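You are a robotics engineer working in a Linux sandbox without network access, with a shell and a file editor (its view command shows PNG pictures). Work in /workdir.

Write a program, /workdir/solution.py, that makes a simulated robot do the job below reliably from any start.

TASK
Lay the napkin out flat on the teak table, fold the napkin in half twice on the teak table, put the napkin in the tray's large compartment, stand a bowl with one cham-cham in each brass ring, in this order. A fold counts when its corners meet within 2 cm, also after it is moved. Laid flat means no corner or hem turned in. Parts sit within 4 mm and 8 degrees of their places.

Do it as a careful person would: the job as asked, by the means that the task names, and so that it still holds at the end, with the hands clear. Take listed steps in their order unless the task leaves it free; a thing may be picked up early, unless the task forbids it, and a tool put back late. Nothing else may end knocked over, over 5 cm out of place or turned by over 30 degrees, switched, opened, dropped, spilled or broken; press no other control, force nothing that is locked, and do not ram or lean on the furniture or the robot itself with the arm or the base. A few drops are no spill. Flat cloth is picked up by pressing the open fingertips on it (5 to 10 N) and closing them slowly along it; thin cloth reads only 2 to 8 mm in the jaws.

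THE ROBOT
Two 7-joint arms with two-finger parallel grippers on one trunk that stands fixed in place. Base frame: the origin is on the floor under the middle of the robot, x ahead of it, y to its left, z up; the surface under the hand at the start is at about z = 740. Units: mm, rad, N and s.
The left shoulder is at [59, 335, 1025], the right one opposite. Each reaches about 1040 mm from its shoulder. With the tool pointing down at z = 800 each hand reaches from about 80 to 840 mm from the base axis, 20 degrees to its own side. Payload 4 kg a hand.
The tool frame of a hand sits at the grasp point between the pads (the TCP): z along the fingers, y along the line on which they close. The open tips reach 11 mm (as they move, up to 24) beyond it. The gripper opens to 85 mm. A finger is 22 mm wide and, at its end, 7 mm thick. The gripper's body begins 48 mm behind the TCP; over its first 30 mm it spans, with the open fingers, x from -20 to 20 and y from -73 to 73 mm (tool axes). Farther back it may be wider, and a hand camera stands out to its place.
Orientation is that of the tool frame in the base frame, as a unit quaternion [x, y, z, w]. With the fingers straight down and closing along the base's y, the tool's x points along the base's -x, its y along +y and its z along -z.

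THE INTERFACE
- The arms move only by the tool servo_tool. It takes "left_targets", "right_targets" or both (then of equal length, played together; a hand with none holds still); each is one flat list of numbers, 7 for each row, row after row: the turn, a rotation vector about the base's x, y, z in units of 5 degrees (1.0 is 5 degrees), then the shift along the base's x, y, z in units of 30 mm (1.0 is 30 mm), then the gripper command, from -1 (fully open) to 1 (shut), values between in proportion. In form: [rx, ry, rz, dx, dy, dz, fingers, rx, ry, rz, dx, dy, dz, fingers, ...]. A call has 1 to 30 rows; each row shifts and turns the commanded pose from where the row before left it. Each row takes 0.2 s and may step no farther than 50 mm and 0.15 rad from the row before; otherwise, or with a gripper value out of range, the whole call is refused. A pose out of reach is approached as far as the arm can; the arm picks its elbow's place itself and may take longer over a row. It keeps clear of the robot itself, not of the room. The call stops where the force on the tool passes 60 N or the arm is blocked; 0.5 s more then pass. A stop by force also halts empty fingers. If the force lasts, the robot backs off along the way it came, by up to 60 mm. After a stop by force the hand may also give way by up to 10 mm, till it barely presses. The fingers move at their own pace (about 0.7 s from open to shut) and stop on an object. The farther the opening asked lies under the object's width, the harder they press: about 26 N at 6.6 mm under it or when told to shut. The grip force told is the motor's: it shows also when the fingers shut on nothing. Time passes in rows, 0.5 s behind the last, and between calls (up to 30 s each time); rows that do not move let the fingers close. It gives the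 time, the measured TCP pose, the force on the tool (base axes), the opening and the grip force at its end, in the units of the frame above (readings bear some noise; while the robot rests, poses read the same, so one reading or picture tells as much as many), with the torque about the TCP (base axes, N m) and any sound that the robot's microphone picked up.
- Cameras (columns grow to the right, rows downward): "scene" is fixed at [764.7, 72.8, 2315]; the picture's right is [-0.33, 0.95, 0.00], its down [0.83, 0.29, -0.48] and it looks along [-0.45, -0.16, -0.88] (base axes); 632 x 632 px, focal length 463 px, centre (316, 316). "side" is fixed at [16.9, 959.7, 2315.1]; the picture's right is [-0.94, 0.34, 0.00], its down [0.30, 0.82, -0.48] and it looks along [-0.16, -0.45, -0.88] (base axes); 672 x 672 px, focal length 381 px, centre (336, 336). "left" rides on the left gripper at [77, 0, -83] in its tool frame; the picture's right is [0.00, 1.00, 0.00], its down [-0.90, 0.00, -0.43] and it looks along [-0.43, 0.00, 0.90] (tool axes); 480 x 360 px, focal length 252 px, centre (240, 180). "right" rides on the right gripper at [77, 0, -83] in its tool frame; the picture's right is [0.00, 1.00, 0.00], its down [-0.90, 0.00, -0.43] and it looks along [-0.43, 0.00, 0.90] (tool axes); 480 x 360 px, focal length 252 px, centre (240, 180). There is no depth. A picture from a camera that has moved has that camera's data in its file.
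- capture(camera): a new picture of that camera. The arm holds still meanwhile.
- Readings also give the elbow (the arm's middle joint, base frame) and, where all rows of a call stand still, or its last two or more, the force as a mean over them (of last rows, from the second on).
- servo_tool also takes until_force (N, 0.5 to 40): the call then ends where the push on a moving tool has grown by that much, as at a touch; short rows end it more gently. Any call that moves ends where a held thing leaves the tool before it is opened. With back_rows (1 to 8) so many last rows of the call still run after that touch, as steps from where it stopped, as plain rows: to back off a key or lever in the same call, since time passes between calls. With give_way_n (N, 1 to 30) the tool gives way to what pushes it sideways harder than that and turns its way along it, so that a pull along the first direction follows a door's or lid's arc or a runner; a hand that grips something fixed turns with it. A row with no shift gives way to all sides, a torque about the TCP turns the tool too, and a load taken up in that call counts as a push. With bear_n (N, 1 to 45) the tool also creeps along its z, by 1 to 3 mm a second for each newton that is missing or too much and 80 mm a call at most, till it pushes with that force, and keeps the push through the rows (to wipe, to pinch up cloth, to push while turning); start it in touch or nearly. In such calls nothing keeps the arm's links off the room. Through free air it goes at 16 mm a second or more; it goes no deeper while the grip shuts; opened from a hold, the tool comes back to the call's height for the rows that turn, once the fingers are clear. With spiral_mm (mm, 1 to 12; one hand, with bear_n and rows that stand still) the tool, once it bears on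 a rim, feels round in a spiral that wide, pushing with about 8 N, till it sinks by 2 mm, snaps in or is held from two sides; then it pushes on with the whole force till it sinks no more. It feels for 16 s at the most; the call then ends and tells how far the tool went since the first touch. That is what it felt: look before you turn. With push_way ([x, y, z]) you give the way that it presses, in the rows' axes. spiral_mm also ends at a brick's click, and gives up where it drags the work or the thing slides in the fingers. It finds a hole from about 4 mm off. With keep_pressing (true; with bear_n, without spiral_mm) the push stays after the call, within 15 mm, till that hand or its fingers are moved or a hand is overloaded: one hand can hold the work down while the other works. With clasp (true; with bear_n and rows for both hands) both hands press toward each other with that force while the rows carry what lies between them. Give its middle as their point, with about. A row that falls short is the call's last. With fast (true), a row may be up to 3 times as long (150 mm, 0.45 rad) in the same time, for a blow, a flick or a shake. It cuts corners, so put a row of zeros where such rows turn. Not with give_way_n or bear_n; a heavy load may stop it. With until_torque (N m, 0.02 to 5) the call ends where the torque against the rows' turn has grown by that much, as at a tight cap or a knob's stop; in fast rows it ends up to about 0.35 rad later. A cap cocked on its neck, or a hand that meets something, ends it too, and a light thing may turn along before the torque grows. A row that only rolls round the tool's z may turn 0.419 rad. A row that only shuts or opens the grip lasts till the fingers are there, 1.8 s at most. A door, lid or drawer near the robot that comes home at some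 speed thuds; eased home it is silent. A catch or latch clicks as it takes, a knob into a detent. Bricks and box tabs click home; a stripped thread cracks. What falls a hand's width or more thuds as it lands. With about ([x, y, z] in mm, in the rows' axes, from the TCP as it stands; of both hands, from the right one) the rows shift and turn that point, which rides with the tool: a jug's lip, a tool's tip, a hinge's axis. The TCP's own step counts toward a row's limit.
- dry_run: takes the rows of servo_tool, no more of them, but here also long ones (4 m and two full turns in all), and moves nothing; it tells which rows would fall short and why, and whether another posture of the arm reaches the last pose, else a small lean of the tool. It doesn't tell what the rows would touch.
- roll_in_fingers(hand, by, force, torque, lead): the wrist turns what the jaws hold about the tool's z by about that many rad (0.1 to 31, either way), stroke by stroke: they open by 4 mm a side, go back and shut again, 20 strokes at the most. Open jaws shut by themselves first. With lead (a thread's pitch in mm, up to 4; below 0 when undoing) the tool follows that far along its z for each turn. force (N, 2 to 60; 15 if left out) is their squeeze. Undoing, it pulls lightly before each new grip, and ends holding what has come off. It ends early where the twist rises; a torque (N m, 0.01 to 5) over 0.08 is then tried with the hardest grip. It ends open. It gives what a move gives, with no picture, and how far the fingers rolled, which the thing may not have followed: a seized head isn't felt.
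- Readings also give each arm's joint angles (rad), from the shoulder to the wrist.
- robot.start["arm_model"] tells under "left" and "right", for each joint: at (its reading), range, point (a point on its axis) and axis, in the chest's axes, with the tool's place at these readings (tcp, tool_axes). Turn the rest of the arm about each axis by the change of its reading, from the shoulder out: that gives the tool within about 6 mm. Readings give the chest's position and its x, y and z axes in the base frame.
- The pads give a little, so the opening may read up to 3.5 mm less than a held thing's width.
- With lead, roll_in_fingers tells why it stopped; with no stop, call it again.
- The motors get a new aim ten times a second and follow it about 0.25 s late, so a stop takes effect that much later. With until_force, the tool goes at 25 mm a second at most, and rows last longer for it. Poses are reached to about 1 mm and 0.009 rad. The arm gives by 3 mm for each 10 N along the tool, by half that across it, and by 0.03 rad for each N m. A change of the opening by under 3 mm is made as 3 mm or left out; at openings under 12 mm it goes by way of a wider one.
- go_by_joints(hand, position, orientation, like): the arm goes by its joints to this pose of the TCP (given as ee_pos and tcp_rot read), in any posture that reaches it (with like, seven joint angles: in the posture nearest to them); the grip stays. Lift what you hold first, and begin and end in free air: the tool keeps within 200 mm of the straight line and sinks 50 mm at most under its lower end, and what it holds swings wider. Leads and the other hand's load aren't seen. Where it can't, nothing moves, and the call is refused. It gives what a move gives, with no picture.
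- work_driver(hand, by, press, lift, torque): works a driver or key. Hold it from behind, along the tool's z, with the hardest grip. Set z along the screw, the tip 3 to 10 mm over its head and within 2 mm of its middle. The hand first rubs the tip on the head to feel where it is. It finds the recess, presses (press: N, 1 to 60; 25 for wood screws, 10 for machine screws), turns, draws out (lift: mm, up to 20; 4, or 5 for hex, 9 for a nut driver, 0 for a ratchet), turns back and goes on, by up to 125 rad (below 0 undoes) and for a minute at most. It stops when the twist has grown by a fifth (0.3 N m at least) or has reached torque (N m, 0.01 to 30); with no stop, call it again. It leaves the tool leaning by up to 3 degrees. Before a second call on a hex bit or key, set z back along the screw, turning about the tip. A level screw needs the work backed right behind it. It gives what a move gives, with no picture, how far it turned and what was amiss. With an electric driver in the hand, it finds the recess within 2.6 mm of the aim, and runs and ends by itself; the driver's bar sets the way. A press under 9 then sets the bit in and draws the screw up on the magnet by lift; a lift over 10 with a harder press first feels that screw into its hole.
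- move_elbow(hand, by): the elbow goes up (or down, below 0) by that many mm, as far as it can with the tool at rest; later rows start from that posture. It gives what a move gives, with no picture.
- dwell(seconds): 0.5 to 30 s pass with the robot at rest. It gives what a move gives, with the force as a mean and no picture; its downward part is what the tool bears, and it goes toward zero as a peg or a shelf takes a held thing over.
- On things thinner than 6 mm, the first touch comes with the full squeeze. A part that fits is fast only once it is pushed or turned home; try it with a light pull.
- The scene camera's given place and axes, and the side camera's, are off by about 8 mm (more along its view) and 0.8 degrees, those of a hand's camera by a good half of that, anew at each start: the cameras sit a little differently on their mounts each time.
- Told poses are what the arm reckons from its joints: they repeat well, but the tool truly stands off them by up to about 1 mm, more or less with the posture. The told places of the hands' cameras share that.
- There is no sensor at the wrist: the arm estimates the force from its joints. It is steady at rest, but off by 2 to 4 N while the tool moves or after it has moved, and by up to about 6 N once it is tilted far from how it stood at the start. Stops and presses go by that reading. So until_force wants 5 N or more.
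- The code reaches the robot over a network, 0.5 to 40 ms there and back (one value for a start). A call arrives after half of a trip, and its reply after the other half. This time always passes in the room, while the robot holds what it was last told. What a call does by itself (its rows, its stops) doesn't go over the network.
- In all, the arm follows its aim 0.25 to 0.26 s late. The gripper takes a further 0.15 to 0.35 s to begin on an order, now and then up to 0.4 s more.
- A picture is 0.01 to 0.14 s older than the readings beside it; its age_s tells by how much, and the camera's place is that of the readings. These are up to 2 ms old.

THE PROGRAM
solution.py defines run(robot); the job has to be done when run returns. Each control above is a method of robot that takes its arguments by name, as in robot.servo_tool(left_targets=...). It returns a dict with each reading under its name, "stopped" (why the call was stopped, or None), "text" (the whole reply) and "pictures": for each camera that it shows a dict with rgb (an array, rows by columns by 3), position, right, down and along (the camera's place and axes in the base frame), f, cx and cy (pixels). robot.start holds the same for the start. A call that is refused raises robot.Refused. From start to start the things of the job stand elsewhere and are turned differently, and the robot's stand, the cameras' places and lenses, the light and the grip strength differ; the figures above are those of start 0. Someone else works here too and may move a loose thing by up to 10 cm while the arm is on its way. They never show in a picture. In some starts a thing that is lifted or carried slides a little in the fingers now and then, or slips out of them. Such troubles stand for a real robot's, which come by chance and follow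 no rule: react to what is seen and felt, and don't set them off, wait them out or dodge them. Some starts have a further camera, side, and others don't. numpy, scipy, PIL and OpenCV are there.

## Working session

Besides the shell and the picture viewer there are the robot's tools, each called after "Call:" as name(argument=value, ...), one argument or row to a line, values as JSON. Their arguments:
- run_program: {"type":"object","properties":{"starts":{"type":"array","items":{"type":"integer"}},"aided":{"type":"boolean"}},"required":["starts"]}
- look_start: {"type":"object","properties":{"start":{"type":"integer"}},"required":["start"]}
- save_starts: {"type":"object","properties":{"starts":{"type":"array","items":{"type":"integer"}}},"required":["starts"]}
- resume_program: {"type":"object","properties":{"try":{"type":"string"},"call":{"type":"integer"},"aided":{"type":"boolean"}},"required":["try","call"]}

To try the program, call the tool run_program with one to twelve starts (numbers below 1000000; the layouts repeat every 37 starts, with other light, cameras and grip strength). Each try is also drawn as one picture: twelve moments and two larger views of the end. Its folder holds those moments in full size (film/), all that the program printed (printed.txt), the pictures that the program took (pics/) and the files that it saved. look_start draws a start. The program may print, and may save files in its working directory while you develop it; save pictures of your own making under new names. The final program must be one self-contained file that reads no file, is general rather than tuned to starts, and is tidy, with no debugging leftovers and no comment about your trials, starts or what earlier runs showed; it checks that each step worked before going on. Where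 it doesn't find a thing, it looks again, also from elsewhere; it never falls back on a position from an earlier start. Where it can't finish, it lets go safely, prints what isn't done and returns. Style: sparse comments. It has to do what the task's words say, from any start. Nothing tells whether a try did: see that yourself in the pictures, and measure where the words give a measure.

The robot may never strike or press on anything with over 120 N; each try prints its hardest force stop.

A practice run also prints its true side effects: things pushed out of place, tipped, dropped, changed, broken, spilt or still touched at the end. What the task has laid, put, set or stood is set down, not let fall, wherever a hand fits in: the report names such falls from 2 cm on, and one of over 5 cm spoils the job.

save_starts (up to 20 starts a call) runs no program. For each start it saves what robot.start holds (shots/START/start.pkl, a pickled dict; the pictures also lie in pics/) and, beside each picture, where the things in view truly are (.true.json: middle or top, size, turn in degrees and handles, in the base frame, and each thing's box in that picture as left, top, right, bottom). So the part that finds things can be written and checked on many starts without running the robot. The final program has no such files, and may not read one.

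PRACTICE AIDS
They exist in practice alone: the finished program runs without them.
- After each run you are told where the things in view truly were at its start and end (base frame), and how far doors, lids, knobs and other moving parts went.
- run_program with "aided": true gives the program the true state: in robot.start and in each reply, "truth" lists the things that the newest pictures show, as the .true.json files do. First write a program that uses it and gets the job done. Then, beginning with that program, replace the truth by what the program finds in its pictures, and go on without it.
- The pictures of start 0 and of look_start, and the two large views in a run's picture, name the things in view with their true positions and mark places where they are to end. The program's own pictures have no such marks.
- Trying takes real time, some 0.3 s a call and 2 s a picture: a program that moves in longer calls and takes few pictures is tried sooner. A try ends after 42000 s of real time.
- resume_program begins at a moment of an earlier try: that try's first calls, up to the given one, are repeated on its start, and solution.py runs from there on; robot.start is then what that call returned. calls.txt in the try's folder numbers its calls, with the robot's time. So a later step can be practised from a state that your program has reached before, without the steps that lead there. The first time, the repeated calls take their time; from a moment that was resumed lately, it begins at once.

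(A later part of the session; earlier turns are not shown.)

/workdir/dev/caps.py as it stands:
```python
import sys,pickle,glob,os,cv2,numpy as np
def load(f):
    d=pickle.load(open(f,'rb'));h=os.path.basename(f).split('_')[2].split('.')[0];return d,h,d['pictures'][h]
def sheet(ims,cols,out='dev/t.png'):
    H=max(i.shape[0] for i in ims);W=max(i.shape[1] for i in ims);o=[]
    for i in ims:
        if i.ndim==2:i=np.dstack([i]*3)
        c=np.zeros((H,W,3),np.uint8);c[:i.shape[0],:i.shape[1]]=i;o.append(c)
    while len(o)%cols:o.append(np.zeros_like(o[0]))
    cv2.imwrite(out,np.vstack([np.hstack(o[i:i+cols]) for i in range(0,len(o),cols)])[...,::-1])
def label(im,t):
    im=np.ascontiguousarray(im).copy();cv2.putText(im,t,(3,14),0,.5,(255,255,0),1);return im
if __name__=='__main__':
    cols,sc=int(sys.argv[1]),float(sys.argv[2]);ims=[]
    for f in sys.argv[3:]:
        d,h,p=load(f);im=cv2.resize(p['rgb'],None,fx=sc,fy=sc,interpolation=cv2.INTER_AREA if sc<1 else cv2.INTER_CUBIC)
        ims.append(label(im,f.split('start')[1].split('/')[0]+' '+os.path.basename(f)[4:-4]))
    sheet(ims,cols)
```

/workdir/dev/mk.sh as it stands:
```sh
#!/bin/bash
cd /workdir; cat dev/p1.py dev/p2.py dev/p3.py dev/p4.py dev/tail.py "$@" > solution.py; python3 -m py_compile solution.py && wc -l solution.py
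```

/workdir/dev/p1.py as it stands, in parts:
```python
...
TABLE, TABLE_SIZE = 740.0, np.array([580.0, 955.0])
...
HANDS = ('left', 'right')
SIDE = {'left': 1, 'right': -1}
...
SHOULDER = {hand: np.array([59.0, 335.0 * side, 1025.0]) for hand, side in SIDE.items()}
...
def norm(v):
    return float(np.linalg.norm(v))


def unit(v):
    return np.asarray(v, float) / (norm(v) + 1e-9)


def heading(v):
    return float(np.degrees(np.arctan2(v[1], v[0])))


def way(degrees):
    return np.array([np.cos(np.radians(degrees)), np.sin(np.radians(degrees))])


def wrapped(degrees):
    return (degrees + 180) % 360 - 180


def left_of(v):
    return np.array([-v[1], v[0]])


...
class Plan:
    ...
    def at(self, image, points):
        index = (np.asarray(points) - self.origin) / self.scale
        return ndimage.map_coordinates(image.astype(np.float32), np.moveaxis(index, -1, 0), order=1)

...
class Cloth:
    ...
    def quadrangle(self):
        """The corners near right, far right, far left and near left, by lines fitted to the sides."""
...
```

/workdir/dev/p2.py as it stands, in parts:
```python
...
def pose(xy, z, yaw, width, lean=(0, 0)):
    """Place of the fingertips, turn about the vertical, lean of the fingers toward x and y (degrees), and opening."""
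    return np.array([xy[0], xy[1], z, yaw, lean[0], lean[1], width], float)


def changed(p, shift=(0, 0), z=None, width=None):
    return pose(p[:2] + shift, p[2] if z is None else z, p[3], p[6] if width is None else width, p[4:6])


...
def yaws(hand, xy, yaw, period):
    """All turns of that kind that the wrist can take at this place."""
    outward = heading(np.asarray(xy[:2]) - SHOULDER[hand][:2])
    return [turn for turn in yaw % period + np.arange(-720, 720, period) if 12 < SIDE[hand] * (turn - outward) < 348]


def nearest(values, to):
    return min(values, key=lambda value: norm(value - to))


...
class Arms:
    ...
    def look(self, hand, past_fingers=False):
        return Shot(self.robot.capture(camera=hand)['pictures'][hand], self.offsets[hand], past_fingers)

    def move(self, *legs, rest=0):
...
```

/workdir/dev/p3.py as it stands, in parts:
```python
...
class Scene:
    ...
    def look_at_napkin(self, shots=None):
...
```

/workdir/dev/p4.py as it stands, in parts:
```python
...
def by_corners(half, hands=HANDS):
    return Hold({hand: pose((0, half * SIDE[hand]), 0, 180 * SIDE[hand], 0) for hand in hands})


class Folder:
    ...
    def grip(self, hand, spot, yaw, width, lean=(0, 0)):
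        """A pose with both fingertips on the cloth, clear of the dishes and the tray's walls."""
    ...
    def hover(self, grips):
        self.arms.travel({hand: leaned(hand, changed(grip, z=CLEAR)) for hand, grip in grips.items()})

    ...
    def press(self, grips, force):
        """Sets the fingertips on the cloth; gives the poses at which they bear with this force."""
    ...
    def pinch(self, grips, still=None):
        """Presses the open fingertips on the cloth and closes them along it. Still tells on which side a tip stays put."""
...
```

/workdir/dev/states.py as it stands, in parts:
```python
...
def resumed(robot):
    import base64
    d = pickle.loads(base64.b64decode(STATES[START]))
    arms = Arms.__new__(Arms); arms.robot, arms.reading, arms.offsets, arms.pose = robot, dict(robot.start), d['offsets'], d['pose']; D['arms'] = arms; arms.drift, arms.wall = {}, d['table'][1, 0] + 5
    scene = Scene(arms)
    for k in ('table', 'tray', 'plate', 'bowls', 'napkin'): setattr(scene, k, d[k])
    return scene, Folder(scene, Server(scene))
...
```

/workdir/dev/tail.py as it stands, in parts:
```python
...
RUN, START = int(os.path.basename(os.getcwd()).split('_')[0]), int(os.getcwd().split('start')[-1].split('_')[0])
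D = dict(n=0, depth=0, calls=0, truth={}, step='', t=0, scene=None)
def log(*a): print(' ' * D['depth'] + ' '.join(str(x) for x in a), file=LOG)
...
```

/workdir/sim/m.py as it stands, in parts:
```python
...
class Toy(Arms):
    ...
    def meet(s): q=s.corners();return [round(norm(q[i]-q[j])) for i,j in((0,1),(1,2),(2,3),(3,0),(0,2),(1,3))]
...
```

```bash
cd /workdir; cat dev/p3.py
```

```text
# ---------------------------------------------------------------- the table

class Scene:
    """What was last seen on the teak table."""

    def __init__(self, arms):
        self.arms = arms
        self.table = self.tray = self.plate = self.napkin = None
        self.bowls, self.shots, self.serving = [], [], False

    def look_pair(self, centre, spread, distance):
        self.arms.travel({hand: view(hand, np.array([centre[0], centre[1] + spread * side, TABLE]), distance, 90 * side)
                          for hand, side in SIDE.items()})
        return [self.arms.look(hand) for hand in HANDS]

    def look_at(self, hand, at, distance, yaw=None):
        """A plan of the level of this point, from a camera above it."""
        if yaw is None:
            yaw = nearest(yaws(hand, at, self.arms.pose[hand][3], 10), self.arms.pose[hand][3])
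        self.arms.travel({hand: view(hand, at, distance, yaw)})
        return Plan([self.arms.look(hand)], at[2], at, 0.5 * distance, distance / 300)

    def look_wide(self, centre):
        self.shots += self.look_pair((np.clip(centre[0] - 60, 450, 640), np.clip(centre[1], -280, 330)), 300, 500)

    def find_top(self):
        """Looks down from above the table's middle, as far as that is known, until the middle stays where it is."""
        first = [Shot(self.arms.robot.start['pictures'][hand], self.arms.offsets[hand]) for hand in HANDS]
        aim = None
        for blind in ((600, 0), (600, -250), (600, 300), (450, 0)):
            self.table = find_table(Plan(self.shots + first, TABLE, (600, 0), (500, 900), 4))
            centre = blind if self.table is None else self.table.mean(0)
            if aim is not None and norm(np.subtract(centre, aim)) < 90:
                return
            aim = centre
            self.look_wide(aim)
        if self.table is None:
            raise Trouble('the teak table cannot be found')

    def survey(self):
        self.shots = []
        for shift in ((0, 0), (-120, 50), (120, -50)):
            if self.table is None:
                self.find_top()
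            else:
                self.look_wide(self.table.mean(0) + shift)
            self.arms.wall = self.table[1, 0] + 5
            near = self.table.mean(0) - (70, 0) + shift if self.napkin is None or any(shift) else self.napkin
            self.shots += self.look_pair(near, 95, 340)
            missing = self.take_stock()
            if not missing:
                return
        raise Trouble(f'{missing} cannot be found')

    def take_stock(self):
        """Finds the things in the survey's shots; tells what is missing."""
        area = self.table.mean(0), (self.table[1] - self.table[0]) / 2 + 30, 1.5
        plan = Plan(self.shots, TRAY_RIM, *area)
        tray, plates = find_tray(plan, inside(self.table, plan.xy, 20)), find_dishes(plan, PLATE_RADIUS, inside(self.table, plan.xy, 30))
        if tray is None or not plates:
            return 'the tray' if plates else 'the plate'
        self.tray, self.plate = tray, plates[0]
        plan = Plan(self.shots, TABLE + BOWL_HEIGHT, *area)
        bowls = find_dishes(plan, BOWL_RADIUS, inside(self.table, plan.xy, 15) & ~plan.within(self.plate, 90))
        bowls = [bowl for bowl in bowls if self.serving or not inside(tray, bowl)]
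        if len(bowls) < 2:
            return 'a bowl'
        self.bowls = bowls[:2]
        plan = Plan(self.shots, CLOTH, *area)
        try:
            self.napkin = Cloth(plan, self.off_dishes(plan)).centre
        except Trouble:
            return 'the napkin'

    def dishes(self):
        return [(self.plate, PLATE_RADIUS)] + [(bowl, BOWL_RADIUS) for bowl in self.bowls]

    def off_dishes(self, plan):
        return np.all([inside(self.table, plan.xy, -20)] + [~plan.within(c, radius + 6) for c, radius in self.dishes()], 0)

    def disturbed(self, shots, cloth):
        """Whether a dish or the tray shows where there was none."""
        for z, radius, known in ((PLATE_RIM, PLATE_RADIUS, [self.plate]), (TABLE + BOWL_HEIGHT, BOWL_RADIUS, self.bowls)):
            plan = Plan(shots, z, self.napkin, 300, 1.5)
            allowed = inside(self.table, plan.xy, 20) & ~inside(self.tray, plan.xy) & (cloth.plan.at(cloth.mask, plan.xy) < 0.5)
            found = find_dishes(plan, radius, allowed & (radius == PLATE_RADIUS or ~plan.within(self.plate, 90)))
            if any(norm(nearest(known, centre) - centre) > 25 for centre in found):
                return True
        return (plan.teal & inside(self.table, plan.xy) & ~inside(self.tray, plan.xy, -25)).sum() * plan.scale ** 2 > 1500

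    def look_at_napkin(self, shots=None):
        for distance in (340, 340, 440, 520, 340):
            if distance > 500:
                self.survey()
            shots = shots or self.look_pair(self.napkin, 0.28 * distance, distance)
            with contextlib.suppress(Trouble):
                plan = Plan(shots, CLOTH, self.napkin, 260, 1.0)
                cloth = Cloth(plan, self.off_dishes(plan))
                self.napkin = cloth.centre
                if cloth.whole:
                    if self.disturbed(shots, cloth):
                        self.survey()
                    return cloth
            shots = None
        raise Trouble('the napkin cannot be seen whole')

    def floor(self, xy):
        if inside(self.tray, xy):
            return TRAY_FLOOR
        return PLATE_FLOOR if norm(xy - self.plate) < PLATE_RADIUS - 10 else TABLE

    def free(self, xy, margin):
        """Whether a place is this far from the table's edges, the dishes and the tray's walls."""
        low, high = self.tray
        compartment = np.array([(high[0] - TRAY_SIZE[1], low[1]), high])
        return (inside(self.table, xy, margin) and all(norm(xy - centre) > radius + margin for centre, radius in self.dishes())
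                and (not inside(self.tray, xy, -margin) or inside(compartment, xy, margin + 6)))

    def free_spot(self, bowl, hands, near, leftmost=-np.inf):
        """The free place nearest to a point where these hands can stand and take this bowl."""
        spots = np.mgrid[tuple(slice(low + 65, high - 65, 10) for low, high in self.table.T)].reshape(2, -1).T
        good = ~inside(self.tray, spots, -70) & (spots[:, 1] > leftmost)
        others = [dish for dish in self.dishes() if norm(dish[0] - bowl) > 30]
        for centre, radius in others + ([] if inside(self.tray, self.napkin) else [(self.napkin, 130)]):
            good &= np.linalg.norm(spots - centre, axis=1) > radius + BOWL_RADIUS + 25
        for hand in hands:
            good &= abs(np.linalg.norm(spots - SHOULDER[hand][:2], axis=1) - 485) < 205
        if not good.any():
            raise Trouble('there is no free place for a bowl')
        return nearest(spots[good], near)


def inside(box, xy, margin=0):
    return ((xy > box[0] + margin) & (xy < box[1] - margin)).all(-1)


def nearer_hand(xy):
    return 'left' if xy[1] > 0 else 'right'


# ---------------------------------------------------------------- bowls and sweets

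class Server:
    """Moves the dishes and the cham-chams."""

    def __init__(self, scene):
        self.scene, self.arms = scene, scene.arms
        self.rings, self.taken_from = [], {}

    def find_bowl(self, hand, index, yaw=None):
        """Looks into a bowl and notes its place; tells how many cham-chams it holds."""
        bowls = self.scene.bowls
        for distance in (210, 380, 210):
            rim = self.scene.floor(bowls[index]) + BOWL_HEIGHT
            plan = self.scene.look_at(hand, np.append(bowls[index], rim), distance, yaw)
            found = find_dishes(plan, BOWL_RADIUS, ~plan.within(bowls[1 - index], 50) & ~plan.within(self.scene.plate, 70))
            if found:
                moved, bowls[index] = norm(found[0] - bowls[index]), found[0]
                if moved < 25 and distance < 300:
                    plan = Plan(plan.shots, rim - 14, found[0], 60, 0.8)
                    return len(find_sweets(plan, plan.within(found[0], 19)))
        raise Trouble('a bowl is not where it was')

    def find_loose_sweet(self):
        """The hand for a cham-cham that is in no bowl, its centre and its heading."""
        scene = self.scene

        def loose(plan):
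            allowed = [inside(scene.table, plan.xy)] + [~plan.within(bowl, BOWL_RADIUS + 8) for bowl in scene.bowls]
            return find_sweets(plan, np.all(allowed, 0))

        def places():
            yield scene.plate
            scene.survey()
            plan = Plan(scene.shots, TABLE + 12, scene.table.mean(0), (scene.table[1] - scene.table[0]) / 2, 1.5)
            yield from (centre for centre, _ in loose(plan))
            yield from (scene.plate, *scene.bowls, (scene.plate + np.mean(scene.bowls, 0)) / 2)

        for place in places():
            hand = nearer_hand(place + (0, 100))
            for distance in (270, 190, 190):
                found = loose(scene.look_at(hand, np.append(place, scene.floor(place) + SWEET_HEIGHT / 2), distance))
                if not found:
                    break
                centre, along = min(found, key=lambda sweet: norm(sweet[0] - place))
                if distance < 200 and norm(centre - place) < 15:
                    return hand, centre, along
                place = centre
        raise Trouble('no loose cham-cham can be found')

    def take(self, hand, grip, squeezed, thickness):
        """Comes down round a thing, grips it and lifts it just clear of the dishes."""
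        arms = self.arms
        above = leaned(hand, changed(grip, z=TABLE + 65))
        arms.move({hand: above}, {hand: changed(grip, z=grip[2] + 22), 'step': 22}, {hand: grip, 'step': 11})
        self.taken_from[hand] = grip
        arms.move({hand: changed(grip, width=squeezed), 'rows': 3}, rest=2)
        if abs(arms.width(hand) - thickness) > 4:
            raise Trouble('the grip missed')
        lift = TABLE + CARRY - self.scene.floor(grip[:2])
        arms.move({hand: changed(grip, z=grip[2] + lift, width=squeezed), 'step': 14})

    def carry(self, hand, to):
        arms = self.arms
        thickness = arms.width(hand)
        arms.move(*(dict(leg, step=32) for leg in arms.route(arms.pose, {hand: to})), rest=2)
        if arms.width(hand) < thickness - 2:
            raise Trouble('a thing has slipped out')

    def set_down(self, hand, at):
        held = self.arms.pose[hand][6]
        self.arms.move({hand: changed(at, z=at[2] + 7, width=held), 'step': 14},
                       {hand: changed(at, width=held), 'step': 4}, rest=2)
        self.taken_from.pop(hand, None)
        self.arms.move({hand: at, 'rows': 3}, {}, {hand: changed(at, z=at[2] + 30), 'step': 15})

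    def put_back(self):
        """Returns whatever a hand still holds to where it came from."""
        for hand, grip in list(self.taken_from.items()):
            del self.taken_from[hand]
            held = self.arms.pose[hand]
            if self.arms.width(hand) > held[6] + 1.5:
                height = grip[2] + TABLE + CARRY - self.scene.floor(grip[:2])
                self.arms.move({hand: changed(held, z=height), 'step': 14})
                self.carry(hand, changed(grip, z=height, width=held[6]))
                self.set_down(hand, grip)

    def fill(self, index):
        """Sees to it that a bowl holds a cham-cham."""
        scene, arms = self.scene, self.arms
        if self.find_bowl(nearer_hand(scene.bowls[index]), index):
            return
        hand, centre, along = self.find_loose_sweet()
        bowl = scene.bowls[index]
        yaw = nearest(yaws(hand, centre, along, 180), arms.pose[hand][3])
        grip = leaned(hand, pose(centre, scene.floor(centre) + 5, yaw, 40), most=16)
        arms.travel({hand: changed(grip, z=CLEAR)})
        self.take(hand, grip, SWEET_WIDTH - 3, SWEET_WIDTH)
        yaw = nearest(yaws(hand, bowl, yaw, 10), yaw)
        self.carry(hand, leaned(hand, changed(arms.pose[hand], bowl + 45 * way(yaw) - centre) + (0, 0, 0, yaw - grip[3], 0, 0, 0)))
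        plan = Plan([arms.look(hand)], scene.floor(bowl) + BOWL_HEIGHT, bowl, 90, 0.8)
        found = find_dishes(plan, BOWL_RADIUS, plan.within(bowl, 40))
        if not found:
            raise Trouble('a bowl is not where it was')
        scene.bowls[index] = found[0]
        down = leaned(hand, pose(found[0], scene.floor(bowl) + 9.5, yaw, 34), most=16)
        self.carry(hand, changed(down, z=arms.pose[hand][2], width=arms.pose[hand][6]))
        self.set_down(hand, down)
        if not self.find_bowl(hand, index):
            raise Trouble('the cham-cham is not in the bowl')

    def bowl_grips(self, hand, index, goal):
        """Poses for taking a bowl and for standing it at the goal, leaning alike so that it stays level."""
        scene = self.scene
        others = [dish for k, dish in enumerate(scene.dishes()) if k != index + 1]

        def options(place, lean):
            for yaw in yaws(hand, place, 0, 15):
                grip = pose(place, scene.floor(place) + 15, yaw, OPEN, lean * way(yaw))
                fingers = [place + side * 46 * way(yaw + 90) for side in (1, -1)]
                free = all(norm(finger - centre) > radius + 13 for finger in fingers for centre, radius in others)
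                across = not inside(scene.tray, place) or abs(way(yaw)[0]) > 0.6
                if free and across and reaches(hand, grip) and reaches(hand, changed(grip, z=grip[2] + CARRY)):
                    yield grip

        for lean in sorted(range(-15, 16, 3), key=abs):
            pairs = list(itertools.product(options(scene.bowls[index], lean), options(goal, lean)))
            if pairs:
                return min(pairs, key=lambda pair: abs(pair[0][3] - pair[1][3]) + 0.3 * abs(pair[1][3] - 160 * SIDE[hand]))

    def held_at(self, hand):
        """How far the rim of the held bowl lies ahead of the fingertips, or None where it does not show."""
        p = self.arms.pose[hand]
        plan = Plan([self.arms.look(hand, past_fingers=True)], TABLE + CARRY + BOWL_HEIGHT, p, 60, 0.5)
        seen = plan.peaks(plan.ovals(BOWL_RADIUS, BOWL_RADIUS)[0] * plan.within(p[:2], 16), 0.3, 50)
        return (seen[0] - p[:2]) @ way(p[3]) if seen else None

    def move_bowl(self, hand, index, goal, ring=None):
        scene, arms = self.scene, self.arms
        grips = self.bowl_grips(hand, index, goal)
        if grips:
            sweets = self.find_bowl(hand, index, grips[0][3])
            grips = self.bowl_grips(hand, index, goal)
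        if not grips:
            raise Trouble('a bowl cannot be gripped')
        grip, down = grips
        arms.travel({hand: changed(grip, z=CLEAR)})
        self.take(hand, grip, 68, 2 * BOWL_RADIUS)
        held, before = changed(down, z=arms.pose[hand][2], width=68), self.held_at(hand)
        if ring is not None:
            self.carry(hand, leaned(hand, changed(held, 50 * way(held[3]))))
            found = find_rings(Plan([arms.look(hand)], RING_TOP, goal, 85, 0.5))
            if not found or norm(nearest(found, goal) - goal) > 30:
                raise Trouble('a ring is not where it was')
            goal = self.rings[ring] = nearest(found, goal)
        self.carry(hand, changed(held, goal - held[:2]))
        after = self.held_at(hand)
        slide = 0 if after is None else after - np.clip(before or 0, -5, 5)
        self.set_down(hand, changed(down, goal - slide * way(held[3]) - down[:2]))
        scene.bowls[index] = goal
        if self.find_bowl(hand, index, down[3]) < sweets:
            raise Trouble('a cham-cham has left its bowl')

    def find_places(self):
        """Notes the rings; one that a bowl hides is taken to be where it was, unless the tray has moved."""
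        scene = self.scene
        middle = np.array([scene.tray[0, 0] + 55, scene.tray[:, 1].mean(), RING_TOP])
        hand = nearer_hand(middle)
        for yaw in (90, 270, 180):
            self.arms.travel({hand: view(hand, middle, 300, yaw * SIDE[hand])})
            rings = find_rings(Plan([self.arms.look(hand)], RING_TOP, middle, (110, 130), 0.6))
            for bowl in scene.bowls:
                if inside(scene.tray, bowl) and all(norm(bowl - ring) > 50 for ring in rings):
                    rings.append(nearest([ring for ring in self.rings if norm(ring - bowl) < 25] or [bowl], bowl))
            if len(rings) == 2:
                self.rings = sorted(rings, key=lambda ring: ring[1])
                return
        raise Trouble('the rings cannot be found')

    def stand(self, index, ring):
        """Takes a bowl to a ring, by way of the table where no hand reaches both, until it sits in its middle."""
        scene = self.scene
        for _ in range(4):
            bowl, goal = scene.bowls[index], self.rings[ring]
            hands = [hand for hand in (nearer_hand(goal), OTHER[nearer_hand(goal)]) if self.bowl_grips(hand, index, goal)]
            if not hands:
                self.move_bowl(nearer_hand(bowl), index, scene.free_spot(bowl, HANDS, (bowl + goal) / 2))
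                continue
            self.move_bowl(hands[0], index, goal, ring)
            if norm(scene.bowls[index] - self.rings[ring]) < 3.2:
                return
        raise Trouble('a bowl does not sit in its ring')

    def serve(self):
        scene = self.scene
        scene.survey()
        for index in (0, 1):
            self.fill(index)
        self.find_places()
        scene.serving = True
        order = min(((0, 1), (1, 0)), key=lambda order: sum(
            np.sqrt(norm(scene.bowls[index] - ring)) for index, ring in zip(order, self.rings)))
        for ring, index in enumerate(order):
            if norm(scene.bowls[index] - self.rings[ring]) > 3.2:
                self.stand(index, ring)
        for ring, index in enumerate(order):
            sweets = self.find_bowl(nearer_hand(self.rings[ring]), index)
            if sweets != 1 or norm(scene.bowls[index] - self.rings[ring]) > 6:
                raise Trouble('a ring is not served')

    def push_plate(self, by):
        """Slides the plate to the left with shut fingers."""
        hand = 'left'
        plan = self.scene.look_at(hand, np.append(self.scene.plate, PLATE_RIM), 300, 180)
        found = find_dishes(plan, PLATE_RADIUS)
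        if not found or norm(found[0] - self.scene.plate) > 15:
            raise Trouble('the plate is not where it was')
        start = leaned(hand, pose(found[0] - (0, PLATE_RADIUS + 17), TABLE + 7, 180, 0))
        end = leaned(hand, changed(start, (0, by + 9)))
        self.arms.travel({hand: changed(start, z=CLEAR)})
        self.arms.move({hand: changed(start, z=TABLE + 35)}, {hand: start, 'step': 14}, {hand: end, 'step': 5}, {},
                       {hand: changed(end, (0, -8)), 'step': 8})
        self.scene.plate = found[0] + (0, by)
```

```bash
cd /workdir; for s in 556 561 562 564; do echo == $s; grep -E "RESULT|> spread|= TRUE \[" runs/058_start$s/log.txt | cut -c1-170 | sed 's/> spread.*}/> spread/' | head -24; done
```

```text
== 556
= TRUE [[661, -33, 741], [591, 54, 741], [510, 58, 741], [485, -127, 741]] 0.23 818.0 meet [112, 81, 187, 200, 176, 210]
= TRUE [[656, -23, 741], [575, 110, 741], [469, 38, 744], [473, -182, 741]] 0.34 795.0 meet [156, 128, 220, 242, 197, 309]
= TRUE [[656, -20, 741], [604, 125, 742], [460, 153, 746], [448, -155, 742]] 0.44 787.0 meet [154, 147, 308, 248, 261, 321]
> spread 0
 RESULT hang [[35, -112, -261], [18, 142, -224], [-2, 111, -3], [-13, -107, -15]] [2.4, 2.4]
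= TRUE [[742, -148, 741], [693, 139, 741], [437, 155, 746], [427, -154, 741]] 0.91 761.0 meet [291, 257, 309, 315, 430, 396]
> spread 0
 RESULT hang [[47, -136, -266], [26, 112, -235], [-20, 114, -5], [-14, -113, -16]] [2.8, 2.4]
= TRUE [[743, -166, 741], [727, 139, 741], [432, 154, 741], [426, -160, 741]] 0.99 751.0 meet [305, 295, 314, 317, 446, 424]
> spread 90
 RESULT hang [[29, -154, -266], [-1, 124, -242], [-16, 122, -15], [-14, -113, -15]] [2.0, 2.4]
= TRUE [[743, 152, 741], [445, 142, 741], [431, -155, 741], [732, -131, 741]] 0.97 757.0 meet [298, 297, 302, 283, 438, 396]
> spread -90
 RESULT hang [[11, 168, -232], [2, 102, -21], [-28, -103, -27], [27, -112, -272]] [2.4, 2.4]
= TRUE [[748, -147, 741], [723, 136, 741], [432, 160, 741], [436, -152, 741]] 0.97 759.0 meet [284, 292, 312, 312, 441, 407]
== 561
= TRUE [[669, -194, 741], [622, -101, 741], [579, -38, 741], [483, -230, 741]] 0.28 811.0 meet [104, 76, 215, 189, 180, 190]
= TRUE [[669, -191, 741], [631, -104, 741], [558, 0, 741], [469, -292, 741]] 0.38 802.0 meet [95, 127, 305, 224, 221, 248]
> spread 0
 RESULT hang [[47, -150, -257], [6, 130, -258], [-13, 120, -13], [-13, -122, -15]] [2.4, 2.4]
= TRUE [[689, -322, 741], [672, -30, 741], [377, 0, 741], [373, -314, 741]] 0.98 748.0 meet [292, 297, 314, 316, 448, 412]
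> spread 0
 RESULT hang [[40, -166, -256], [10, 118, -247], [-12, 120, -15], [-12, -120, -14]] [2.4, 2.1]
= TRUE [[690, -326, 741], [675, -32, 741], [380, -1, 741], [373, -315, 741]] 0.99 746.0 meet [294, 297, 314, 317, 449, 414]
> spread 90
 RESULT hang [[29, -162, -264], [7, 126, -243], [-13, 124, -12], [-13, -120, -15]] [2.1, 2.4]
= TRUE [[701, 5, 741], [405, -7, 741], [380, -300, 741], [689, -308, 741]] 0.98 748.0 meet [296, 294, 309, 313, 443, 414]
> spread -90
 RESULT hang [[5, 170, -233], [4, 106, -18], [-16, -110, -10], [35, -124, -262]] [2.1, 2.1]
= TRUE [[669, -247, 741], [662, 5, 741], [370, 13, 741], [387, -301, 741]] 0.97 763.0 meet [252, 292, 314, 287, 396, 411]
> spread 0
 RESULT hang [[5, -156, -263], [8, 128, -246], [-13, 122, -12], [-12, -118, -14]] [2.1, 2.4]
= TRUE [[693, -312, 741], [674, -18, 741], [375, 4, 742], [375, -311, 742]] 0.98 748.0 meet [295, 300, 315, 318, 448, 419]
== 562
= TRUE [[459, -96, 741], [426, 4, 741], [397, 89, 746], [271, -101, 741]] 0.27 820.0 meet [105, 90, 228, 188, 195, 187]
= TRUE [[459, -95, 741], [461, -6, 741], [378, 141, 741], [257, -138, 743]] 0.39 810.0 meet [89, 169, 304, 207, 250, 243]
> spread 0
 RESULT hang [[48, -151, -260], [9, 126, -263], [-15, 122, -13], [-14, -123, -14]] [2.1, 2.4]
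= TRUE [[614, -171, 741], [613, 133, 741], [301, 151, 741], [300, -164, 741]] 1.0 748.0 meet [304, 313, 315, 314, 449, 431]
= TRUE [[493, -158, 741], [466, 152, 742], [462, 165, 741], [488, -152, 741]] 0.5 757.0 meet [311, 14, 318, 8, 324, 305]
= TRUE [[408, 50, 741], [418, 51, 743], [383, 67, 741], [377, 56, 741]] 0.29 766.0 meet [10, 39, 13, 32, 30, 41]
== 564
= TRUE [[458, -56, 741], [462, 50, 741], [422, 112, 741], [275, -48, 741]] 0.23 812.0 meet [106, 74, 217, 183, 172, 211]
= TRUE [[460, -49, 741], [497, 8, 743], [389, 154, 752], [261, -90, 741]] 0.29 797.0 meet [68, 182, 276, 203, 215, 256]
> spread -90
 RESULT hang [[9, -156, -257], [21, 104, -277], [-9, 102, -12], [-16, -96, -16]] [2.0, 2.4]
= TRUE [[237, -90, 741], [548, -133, 741], [589, 173, 744], [293, 203, 741]] 0.95 755.0 meet [314, 309, 298, 298, 439, 422]
> spread 0
 RESULT hang [[-15, -110, -11], [39, -142, -259], [22, 156, -255], [-9, 110, -16]] [2.0, 2.4]
= TRUE [[303, -106, 741], [618, -75, 743], [589, 232, 745], [292, 204, 741]] 0.97 756.0 meet [317, 308, 298, 310, 443, 429]
= TRUE [[483, -116, 741], [485, -110, 744], [489, 202, 745], [484, 197, 741]] 0.5 756.0 meet [7, 312, 8, 313, 318, 307]
= TRUE [[423, 98, 741], [425, 82, 741], [436, 103, 745], [417, 97, 743]] 0.27 775.0 meet [16, 24, 20, 6, 14, 17]
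= TRUE [[507, -170, 745], [501, -182, 745], [529, -198, 750], [503, -169, 746]] 0.27 771.0 meet [13, 33, 39, 4, 36, 13]
```

```bash
cd /workdir; sed -n '/def folding/,/def stow/p' dev/p4_048.py; cat dev/x13.py; cat dev/t18.py
```

```text
def truth(robot, what, origin=(0, 0, 0)):
    rep = robot.r.capture(camera='scene'); D['calls'] += 1
    c = np.array([t for t in rep['truth'] if t['name'] == 'napkin'][0]['own_corners'])
    log('RESULT', what, (c - origin).round().astype(int).tolist(), [D['arms'].width(h) for h in HANDS])
    return c
def fold2(f, cloth, robot, ridge=50, above=3, width=60, tilt=0, inset=24, press=False, back=0, gap=0, rows=6, lean=30, sweep=12):
    arms = f.arms
    near_right, far_right, far_left, near_left = cloth.quadrangle()
    out, far = left_of(unit(near_right + far_right - far_left - near_left)), nearer_hand(cloth.centre)
    near = OTHER[far]
    grips = {near: f.grip(near, (near_right + near_left) / 2 + 24 * out, heading(out), PINCH, lean * out),
             far: f.grip(far, (far_right + far_left) / 2 - inset * out, heading(out) + 180 * SIDE[far], width, tilt * out)}
    hover = dict(grips); hover[near] = pose(grips[near], 0, grips[near][3], PINCH, 30 * out)
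    if lean < 30: hover[far] = changed(grips[far], 60 * out); hover[near] = grips[near]
    f.hover(hover)
    grips = {hand: f.centred(hand, grip) for hand, grip in grips.items()}
    truth(robot, 'start')
    f.pinch({near: grips[near]})
    grips[near] = pose(grips[near][:2] + back * out, CLOTH + 5.5, grips[near][3], 0, 30 * out)
    arms.move(raised({near: grips[near]}, ridge, 0, step=12), {far: changed(grips[far], z=CLEAR)}, rest=1)
    truth(robot, 'ridge'); arms.look(far)
    astride = {far: grips[far]}
    if press:
        f.pinch(astride)
    else:
        arms.move(raised(astride, 40), raised(astride, above, step=14), rest=1)
        arms.move(raised(astride, above, gap, rows=rows), rest=1)
    truth(robot, 'closed'); arms.look(far)
    end, ahead = np.array([min(f.compartment[0] + 8, 645), f.scene.tray[1, 1] + 75]), way(-90)
    hold, f.scene.napkin = Hold(grips), end - NAPKIN / 4 * ahead
    def held(leg):
        if far in leg: leg[far][6] = gap
        return leg
    lift, hold = hold.at(hold.centre, HALF_HANGING + 28, step=20), hold.but(turn=-heading(out))
    start, *legs = hold.laying(end, ahead, HALF_HANGING, 110, 13)
    held(start); arms.move(held(lift), dict(raised({hand: start[hand] for hand in HANDS}, 14), step=20), {'rows': 2})
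    truth(robot, 'hung', (*np.mean([p[:2] for p in arms.pose.values()], 0), 741))
    arms.move(start, *map(held, legs))
    truth(robot, 'laid', (*end, 741))
    arms.move(dict(hold.at(end + 12 * ahead, 13, 24), rows=2), {}, {}, hold.at(end + 43 * ahead, sweep, 24, step=12), hold.at(end + 43 * ahead, 60, 24))
    truth(robot, 'free', (*end, 741))
    arms.move(hold.but(wider=40).at(end + 43 * ahead, 110, 24))
    D['last'] = 'fold2'
def trial(robot):
    scene, f = resumed(robot); arms = scene.arms
    V = RUN - 52; D['tag'] = f' V{V}'
    cloth = scene.look_at_napkin()
    fold2(f, cloth, robot, **[dict(ridge=65, above=12, width=70, rows=1, back=20, sweep=22), dict(ridge=65, above=12, width=70, rows=1, gap=5, back=20, sweep=22),
                              dict(ridge=45, above=14, width=70, rows=1, lean=6, back=10, sweep=22)][V])
    cloth = scene.look_at_napkin()
    f.stow(cloth); scene.look_at_napkin()
import glob,pickle,numpy as np,sys
np.set_printoptions(precision=0,suppress=True,linewidth=220)
for r in sorted(glob.glob('runs/04[78]*')+glob.glob('runs/058*')):
    L=[pickle.load(open(f,'rb')) for f in sorted(glob.glob(r+'/cloth_*.pkl'))]
    for a,b in zip(L,L[1:]):
        if b['after'].startswith('fold_first') and not a['after'].startswith('fold') and a['truth'] and b['truth']:
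            K=np.array(a['truth'][0]['own_corners']);c=K.mean(0);Q=np.array(b['truth'][0]['own_corners'])
            nm={(0,0):'NR',(0,1):'NL',(1,0):'FR',(1,1):'FL'};pos=[nm[int(k[0]>c[0]),int(k[1]>c[1])] for k in K]
            s=[np.linalg.norm(K[i]-K[j]) for i,j in((0,1),(1,2),(2,3),(3,0),(0,2),(1,3))]
            g=lambda n:Q[pos.index(n)]
            print(r[5:].replace('_start','/'),*pos,np.array(s),'z',K[:,2]-740,'| top-bottom R',g('FR')-g('NR'),'L',g('FL')-g('NL'),b['after'][10:])
```

```bash
cd /workdir; python3 dev/t18.py; cat > dev/t20.py <<'E'
import glob,pickle,numpy as np,sys
np.set_printoptions(precision=0,suppress=True,linewidth=220)
for r in sorted(sum((glob.glob('runs/%s*'%g) for g in sys.argv[1:]),[])):
    L=[pickle.load(open(f,'rb')) for f in sorted(glob.glob(r+'/cloth_*.pkl'))]
    for i,(a,b) in enumerate(zip(L,L[1:])):
        if (b['after'].startswith('fold_second') or b['after'].startswith('fold2')) and a['truth'] and b['truth']:
            S=np.array(a['truth'][0]['own_corners'],float);c=S.mean(0)
            left=[k for k in range(4) if S[k,1]>c[1]];right=[k for k in range(4) if S[k,1]<=c[1]]
            if len(left)!=2: continue
            # far half is on top of the strip
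            F=[x for x in L[:i+1] if x['truth'] and x['truth'][0]['lies_open']>0.85]
            if F: K=np.array(F[-1]['truth'][0]['own_corners']);top=lambda p:max(p,key=lambda k:K[k,0])
            else: top=lambda p:min(p)
            A=top(left);B=[k for k in left if k!=A][0];Dd=top(right);C=[k for k in right if k!=Dd][0]
            o=[A,B,C,Dd]
            def show(x):
                Q=np.array(x['truth'][0]['own_corners'],float)[o];m=Q[[1,2]].mean(0)
                return f"v{(Q-m)[:,1]} w{(Q-m)[:,0]} max {max(np.linalg.norm(p-q) for p in Q for q in Q):.0f}"
            print(r[5:].replace('_start','/'),o,'strip A-B',(S[A]-S[B])[1::-1],'D-C',(S[Dd]-S[C])[1::-1]*(-1,1),'|',show(b),'|',*(show(x) for x in L[i+2:i+3] if x['after'].startswith('stow') and x['truth']),b['after'][5:])
E
python3 dev/t20.py 039 04 05
```

```text
047/485 FR FL NL NR [307. 310. 315. 312. 445. 435.] z [1. 2. 1. 1.] | top-bottom R [ 3. -4.  1.] L [  6. -10.   1.] 
047/486 FR FL NL NR [312. 307. 311. 312. 445. 433.] z [1. 1. 1. 2.] | top-bottom R [ 5. -8.  1.] L [ 10. -12.  -4.] 
047/491 NL NR FR FL [304. 313. 299. 303. 432. 430.] z [1. 1. 5. 1.] | top-bottom R [-24.   1. -11.] L [-35.  -6.  -1.] 
047/495 FR FL NL NR [307. 313. 314. 307. 445. 432.] z [1. 1. 1. 1.] | top-bottom R [ 4. -4.  0.] L [  4. -10.   2.] 
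047/496 FR FL NL NR [306. 310. 315. 315. 448. 434.] z [1. 1. 1. 1.] | top-bottom R [ 6. -2.  1.] L [ 1. -8.  1.] 
047/497 NL NR FR FL [315. 313. 308. 314. 446. 438.] z [1. 3. 1. 1.] | top-bottom R [-32. -13.   0.] L [ -6. -18.   2.] 
047/499 NR FR FL NL [311. 302. 308. 316. 443. 433.] z [1. 1. 7. 1.] | top-bottom R [-35.   1.   0.] L [  8. -13.   6.] 
047/500 NL NR FR FL [309. 311. 300. 311. 445. 425.] z [1. 1. 1. 1.] | top-bottom R [-22. -25. -10.] L [  5. -25.   1.] 
047/505 NR FR FL NL [312. 305. 308. 315. 441. 436.] z [1. 2. 1. 1.] | top-bottom R [ 4. 25.  3.] L [-40.  17.   1.] 
048/522 FR FL NL NR [306. 309. 311. 313. 444. 432.] z [1. 1. 1. 1.] | top-bottom R [ 5. -5.  0.] L [  4. -11.   1.] 
048/523 NL NR FR FL [317. 298. 311. 309. 442. 430.] z [ 2.  1.  1. 18.] | top-bottom R [-12. -21.   0.] L [  4. -26.  18.] 
048/526 NR FR FL NL [314. 308. 314. 313. 446. 437.] z [1. 1. 1. 1.] | top-bottom R [-1. 11.  0.] L [2. 6. 0.] 
048/528 NR FR FL NL [314. 303. 307. 316. 443. 434.] z [1. 1. 7. 1.] | top-bottom R [0. 9. 1.] L [4. 1. 5.] 
048/531 FR FL NL NR [304. 314. 314. 310. 448. 430.] z [1. 1. 1. 1.] | top-bottom R [ 3. -9.  0.] L [  6. -14.   1.] 
048/532 FR FL NL NR [306. 314. 314. 314. 449. 433.] z [1. 1. 1. 1.] | top-bottom R [ 5. -6.  1.] L [  6. -14.   0.] 
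048/535 NR FR FL NL [312. 308. 308. 317. 444. 436.] z [1. 1. 1. 1.] | top-bottom R [-3.  8.  1.] L [-1.  0.  1.] 
048/538 FR FL NL NR [305. 309. 304. 314. 443. 429.] z [1. 1. 1. 1.] | top-bottom R [ 5. -2.  1.] L [  2. -10.   0.] 
048/539 NR FR FL NL [314. 305. 315. 314. 447. 436.] z [1. 1. 1. 1.] | top-bottom R [2. 9. 2.] L [8. 3. 0.] 
048/544 NL NR FR FL [315. 317. 296. 304. 447. 423.] z [ 1.  1.  1. 15.] | top-bottom R [ 5. -2.  0.] L [ -9. -21.  18.] 
058/557 NL NR FR FL [312. 310. 311. 309. 441. 438.] z [1. 3. 1. 1.] | top-bottom R [ 8. -3.  0.] L [15. -3.  0.] 
058/558 FR FL NL NR [307. 314. 314. 302. 444. 431.] z [1. 1. 1. 1.] | top-bottom R [ 5. -1.  0.] L [ 2. -8.  1.] 
058/562 FR FL NL NR [304. 313. 315. 314. 449. 431.] z [1. 1. 1. 1.] | top-bottom R [ 5. -6.  0.] L [  4. -13.   1.] 
058/564 NR FR FL NL [317. 308. 298. 310. 443. 429.] z [1. 3. 5. 1.] | top-bottom R [2. 6. 3.] L [5. 5. 4.] 
058/566 FR FL NL NR [306. 311. 315. 312. 448. 431.] z [1. 2. 1. 1.] | top-bottom R [ 8. -5.  1.] L [  3. -10.   2.] 
058/567 NR FR FL NL [314. 307. 308. 314. 447. 432.] z [1. 1. 1. 1.] | top-bottom R [ 4. 11.  0.] L [7. 7. 0.] 
058/580 FL NL NR FR [314. 314. 312. 306. 445. 436.] z [1. 1. 1. 4.] | top-bottom R [8. 4. 3.] L [3. 4. 0.] 
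058/582 FR FL NL NR [306. 310. 311. 315. 448. 431.] z [1. 1. 1. 1.] | top-bottom R [ 3. -9.  0.] L [  5. -12.   1.] 
058/584 FR FL NL NR [306. 311. 312. 314. 446. 433.] z [1. 2. 1. 1.] | top-bottom R [ 4. -7.  0.] L [ 2. -7.  2.] 
058/585 FR FL NL NR [304. 312. 314. 306. 446. 428.] z [8. 2. 1. 1.] | top-bottom R [10. -2.  0.] L [ 1. -9.  2.] 
039/469 [0, 1, 3, 2] strip A-B [ 4. 10.] D-C [  4. -15.] | v[-10.   8.  -8.   4.] w[21. -1.  1. -6.] max 30 | v[-11.   7.  -7.   5.] w[22. -5.  5. -9.] max 35  V0
040/469 [0, 1, 3, 2] strip A-B [ 4. 10.] D-C [  4. -15.] | v[ 20.  20. -20.  13.] w[16.  0. -0. -6.] max 43 | v[ 2.  2. -2. -0.] w[14. -2.  2. -8.] max 21  V1
041/469 [0, 1, 3, 2] strip A-B [ 4. 10.] D-C [  4. -15.] | v[  8.  16. -16.  10.] w[  6. -10.  10. -10.] max 36 | v[-8.  9. -9.  6.] w[14. -6.  6. -6.] max 26  V2
047/485 [1, 2, 3, 0] strip A-B [-10.   6.] D-C [4. 3.] | v[ -2.  44. -44. -21.] w[110.   6.  -6. 140.] max 150 | second
047/486 [1, 2, 3, 0] strip A-B [-12.  10.] D-C [8. 5.] | v[-14.   6.  -6.  -8.] w[ 17.  10. -10.   5.] max 28 | v[-16.   6.  -6.  -2.] w[ 16.  10. -10.   6.] max 28 second
047/495 [1, 2, 3, 0] strip A-B [-10.   4.] D-C [4. 4.] | v[-27.  23. -23. -33.] w[74.  9. -9. 91.] max 100 | second
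047/496 [1, 2, 3, 0] strip A-B [-8.  1.] D-C [2. 6.] | v[ -8.   1.  -1. -12.] w[ 2.  1. -1.  8.] max 15 | v[-12.   0.  -0. -10.] w[ 0.  0. -0.  8.] max 14 second
047/499 [2, 3, 0, 1] strip A-B [-13.   8.] D-C [ -1. -35.] | v[-34.   9.  -9. -47.] w[ 86. -11.  11.  86.] max 112 | second
048/522 [1, 2, 3, 0] strip A-B [-11.   4.] D-C [5. 5.] | v[-22.   2.  -2. -18.] w[ 4.  1. -1.  3.] max 24 | v[-26.   1.  -1. -10.] w[10.  0. -0.  4.] max 29 second
048/528 [2, 3, 0, 1] strip A-B [1. 4.] D-C [-9.  0.] | v[-15.   1.  -1. -34.] w[10. -4.  4. 14.] max 39 | v[-22.   0.   0. -17.] w[15. -4.  4. 10.] max 29 second
048/539 [2, 3, 0, 1] strip A-B [3. 8.] D-C [-9.  2.] | v[-18. -17.  17. -42.] w[ 22.  16. -16.  14.] max 66 | second
048/544 [3, 0, 1, 2] strip A-B [-21.  -9.] D-C [2. 5.] | v[ -2.  18. -18. -38.] w[-24. -14.  14.  28.] max 71 | second
049/522 [1, 2, 3, 0] strip A-B [-11.   4.] D-C [5. 5.] | v[-13.   6.  -6. -26.] w[ 7. -3.  3. 22.] max 41 |  V0
050/522 [1, 2, 3, 0] strip A-B [-11.   4.] D-C [5. 5.] | v[-20.   0.  -0. -18.] w[ 8.  4. -4. 11.] max 23 |  V1
051/522 [1, 2, 3, 0] strip A-B [-11.   4.] D-C [5. 5.] | v[-17.   2.  -2. -11.] w[ 6.  4. -4. -6.] max 19 |  V2
052/522 [1, 2, 3, 0] strip A-B [-11.   4.] D-C [5. 5.] | v[ -8.  10. -10. -16.] w[15. -7.  7. 19.] max 37 | v[-10.   6.  -6.  -8.] w[  8. -14.  14.  24.] max 41  V0
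053/522 [1, 2, 3, 0] strip A-B [-11.   4.] D-C [5. 5.] | v[  8.  16. -16. -38.] w[ 12.   6.  -6. -29.] max 64 | v[-10.  -2.   2.  -6.] w[ 4.  4. -4.  8.] max 15  V1
054/522 [1, 2, 3, 0] strip A-B [-11.   4.] D-C [5. 5.] | v[-23.   6.  -6. -13.] w[ 6.  2. -2.  2.] max 29 | v[-28.   4.  -4.  -8.] w[ 8.  0. -0.  4.] max 33  V2
055/522 [1, 2, 3, 0] strip A-B [-11.   4.] D-C [5. 5.] | v[-10.   2.  -2. -14.] w[ 22.  16. -16.  -6.] max 39 | v[-20.  -2.   2.  -3.] w[ 7.  8. -8. -5.] max 27  V0
056/522 [1, 2, 3, 0] strip A-B [-11.   4.] D-C [5. 5.] | v[-4.  2. -2. -6.] w[10.  1. -1.  7.] max 12 | v[-6.  0. -0. -6.] w[ 0.  2. -2.  0.] max 7  V1
057/522 [1, 2, 3, 0] strip A-B [-11.   4.] D-C [5. 5.] | v[-2.  2. -2. -6.] w[-0. -8.  8. 22.] max 31 | v[  0.   4.  -4. -12.] w[-6. -6.  6. 14.] max 25  V2
058/557 [3, 0, 1, 2] strip A-B [-3. 15.] D-C [3. 8.] | v[  2.   1.  -1. -22.] w[43. -1.  1. 31.] max 44 | v[-29.   0.   0.  -2.] w[39.  0.  0. -3.] max 50 second
058/558 [1, 2, 3, 0] strip A-B [-8.  2.] D-C [1. 5.] | v[-12.   4.  -4. -10.] w[ 8. -4.  4. 34.] max 39 | second
058/562 [1, 2, 3, 0] strip A-B [-13.   4.] D-C [6. 5.] | v[-10.   6.  -6. -12.] w[38.  3. -3. 28.] max 41 | second
058/564 [2, 3, 0, 1] strip A-B [5. 5.] D-C [-6.  2.] | v[  6.  -0.   0. -16.] w[16. -3.  3.  5.] max 24 | v[-28.   0.  -0. -12.] w[24. -2.  2. -4.] max 39 second
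058/566 [1, 2, 3, 0] strip A-B [-10.   3.] D-C [5. 8.] | v[ -0.  10. -10. -14.] w[ 8.  2. -2. 20.] max 29 | v[-22.   6.  -6. -20.] w[16.  6. -6. 12.] max 32 second
058/567 [2, 3, 0, 1] strip A-B [7. 7.] D-C [-11.   4.] | v[  4.  -1.   1. -14.] w[18. -4.  4. 10.] max 24 | v[-2.  0. -0. -2.] w[17. -6.  6. -1.] max 23 second
058/580 [0, 1, 2, 3] strip A-B [4. 3.] D-C [-4.  8.] | v[ -1.   2.  -2. -20.] w[14.  0.  0. 22.] max 31 | v[-34.   0.  -0.  -6.] w[24.  2. -2. -0.] max 42 second
058/582 [1, 2, 3, 0] strip A-B [-12.   5.] D-C [9. 3.] | v[ 20.  32. -32.   4.] w[21.  9. -9.  2.] max 66 | v[-16.  19. -19.   0.] w[ 36.  26. -26.  10.] max 64 second
058/584 [1, 2, 3, 0] strip A-B [-7.  2.] D-C [7. 4.] | v[-0.  6. -6. -6.] w[ 8. -0.  0. 10.] max 16 | v[-4.  3. -3. -6.] w[ 4.  4. -4.  2.] max 9 second
058/585 [1, 2, 3, 0] strip A-B [-9.  1.] D-C [ 2. 10.] | v[-2.  4. -4. -6.] w[15.  7. -7. 12.] max 22 | v[-9. -1.  1. -9.] w[ 7.  8. -8.  6.] max 19 second
```

```bash
cd /workdir
cat > dev/xd.py <<'E'
ORDER = {562: (1, 2, 3, 0), 558: (1, 2, 3, 0), 566: (1, 2, 3, 0), 564: (2, 3, 0, 1), 557: (3, 0, 1, 2), 580: (0, 1, 2, 3), 567: (2, 3, 0, 1)}
def corners(robot):
    rep = robot.r.capture(camera='scene'); D['calls'] += 1
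    return np.array([t for t in rep['truth'] if t['name'] == 'napkin'][0]['own_corners'], float)[list(ORDER.get(START, (1, 2, 3, 0)))]
def tell(robot, what, C, before=None):
    K = corners(robot); m = K[1:3, :2].mean(0); u = unit(m - C)
    s = f"{what}: max {max(meet(K))} rad {((K[:, :2] - m) @ u).round()} tan {((K[:, :2] - m) @ left_of(u)).round()} z {(K[:, 2] - 740).round()} K {m.round()}"
    if before is not None: s += f" moved tan {((K - before)[:, :2] @ left_of(u)).round()} rad {((K - before)[:, :2] @ u).round()}"
    log('RESULT', s); print(s)
    return K
def centre_of(cloth, K):
    m = K[1:3, :2].mean(0); far = cloth.outline[np.argmax(np.linalg.norm(cloth.outline - m, axis=1))]
    return far
def dress(f, robot, C, K, inset=40, force=4, width=0, gain=1.0, toward=0):
    arms = f.arms; tip, goal = K[0, :2], K[1:3, :2].mean(0)
    u = unit(tip - C); turn = gain * wrapped(heading(goal - C) - heading(u))
    spot = tip - inset * u + toward * np.sign(turn) * left_of(u)
    hand = min(HANDS, key=lambda hand: abs(norm(spot - SHOULDER[hand][:2]) - 480))
    yaw = nearest(yaws(hand, spot, heading(u) + (0 if width else 90), 180), 180 * SIDE[hand])
    g = changed(f.grip(hand, spot, yaw, width), z=None); g[2] += 3
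    f.hover({hand: g}); arms.look(hand)
    p = f.press({hand: g}, force)[hand]; log('press z', p[2] - TABLE)
    spin = np.array([way(turn), way(turn + 90)])
    q = pose(C + (p[:2] - C) @ spin, p[2], p[3] + turn, p[6], p[4:6])
    arms.move({hand: p}, {hand: q, 'step': 4}, rest=1)
    K1 = tell(robot, f'  slid {turn:.1f} deg', C, K)
    arms.move({hand: changed(q, z=q[2] + 12), 'step': 6}, {hand: changed(q, z=q[2] + 40)})
    return tell(robot, f'dressed i{inset} F{force} w{width}', C, K)
def settle(f, cloth, robot, by=70, lift=36):
    arms = f.arms
    corners = cloth.quadrangle()
    corners = np.roll(corners, -np.argmax([unit(corners[k - 3] - corners[k]) @ way(25) for k in range(4)]), 0)
    crease = unit(corners[1] - corners[0])
    spot = corners[:2].mean(0) - 8 * crease + 12 * left_of(crease)
    end = np.array([spot[0] + 20, max(f.scene.tray[1, 1] + 55, spot[1] - by)])
    hand = min(HANDS, key=lambda hand: max(norm(place - SHOULDER[hand][:2]) for place in (spot, end)))
    grips = {hand: f.grip(hand, spot, heading(crease) + 180 * SIDE[hand], 40) + (0, 0, 0.5, 0, *(7 * left_of(crease)), 0)}
    f.hover(grips)
    f.pinch(grips, {hand: left_of(crease)})
    tell(robot, '  scooped', corners[0])
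    hold = by_corners(0, [hand]); f.scene.napkin = end + (0, 70)
    arms.move(hold.at(end + (0, 30), lift, step=12), hold.at(end, 14, step=10))
    tell(robot, '  dragged', end - (70, 0))
    arms.move(dict(hold.at(end - (0, 10), 14, 24), rows=2), {}, {}, hold.at(end - (0, 24), 20, 24, step=8), hold.at(end - (0, 30), 26, 24, step=8), hold.at(end - (0, 30), 70, 24))
E
cat > dev/x18.py <<'E'
def trial(robot):
    scene, f = resumed(robot)
    cloth = scene.look_at_napkin(); C = centre_of(cloth, corners(robot)); K = tell(robot, 'start', C); print(C)
    K = dress(f, robot, C, K)
    D['last'] = 'dress'; cloth = scene.look_at_napkin()
    settle(f, cloth, robot)
    D['last'] = 'settle'; cloth = scene.look_at_napkin(); C = centre_of(cloth, corners(robot)); K = tell(robot, 'settled', C); print(C)
    K = dress(f, robot, C, K, force=2.5)
    D['last'] = 'dress'; cloth = scene.look_at_napkin()
E
dev/mk.sh dev/states.py dev/xd.py dev/x18.py; python3 dev/f2.py 2 500 'fold_second' 'runs/058_start562' >/dev/null
```

```text
1500 solution.py
```

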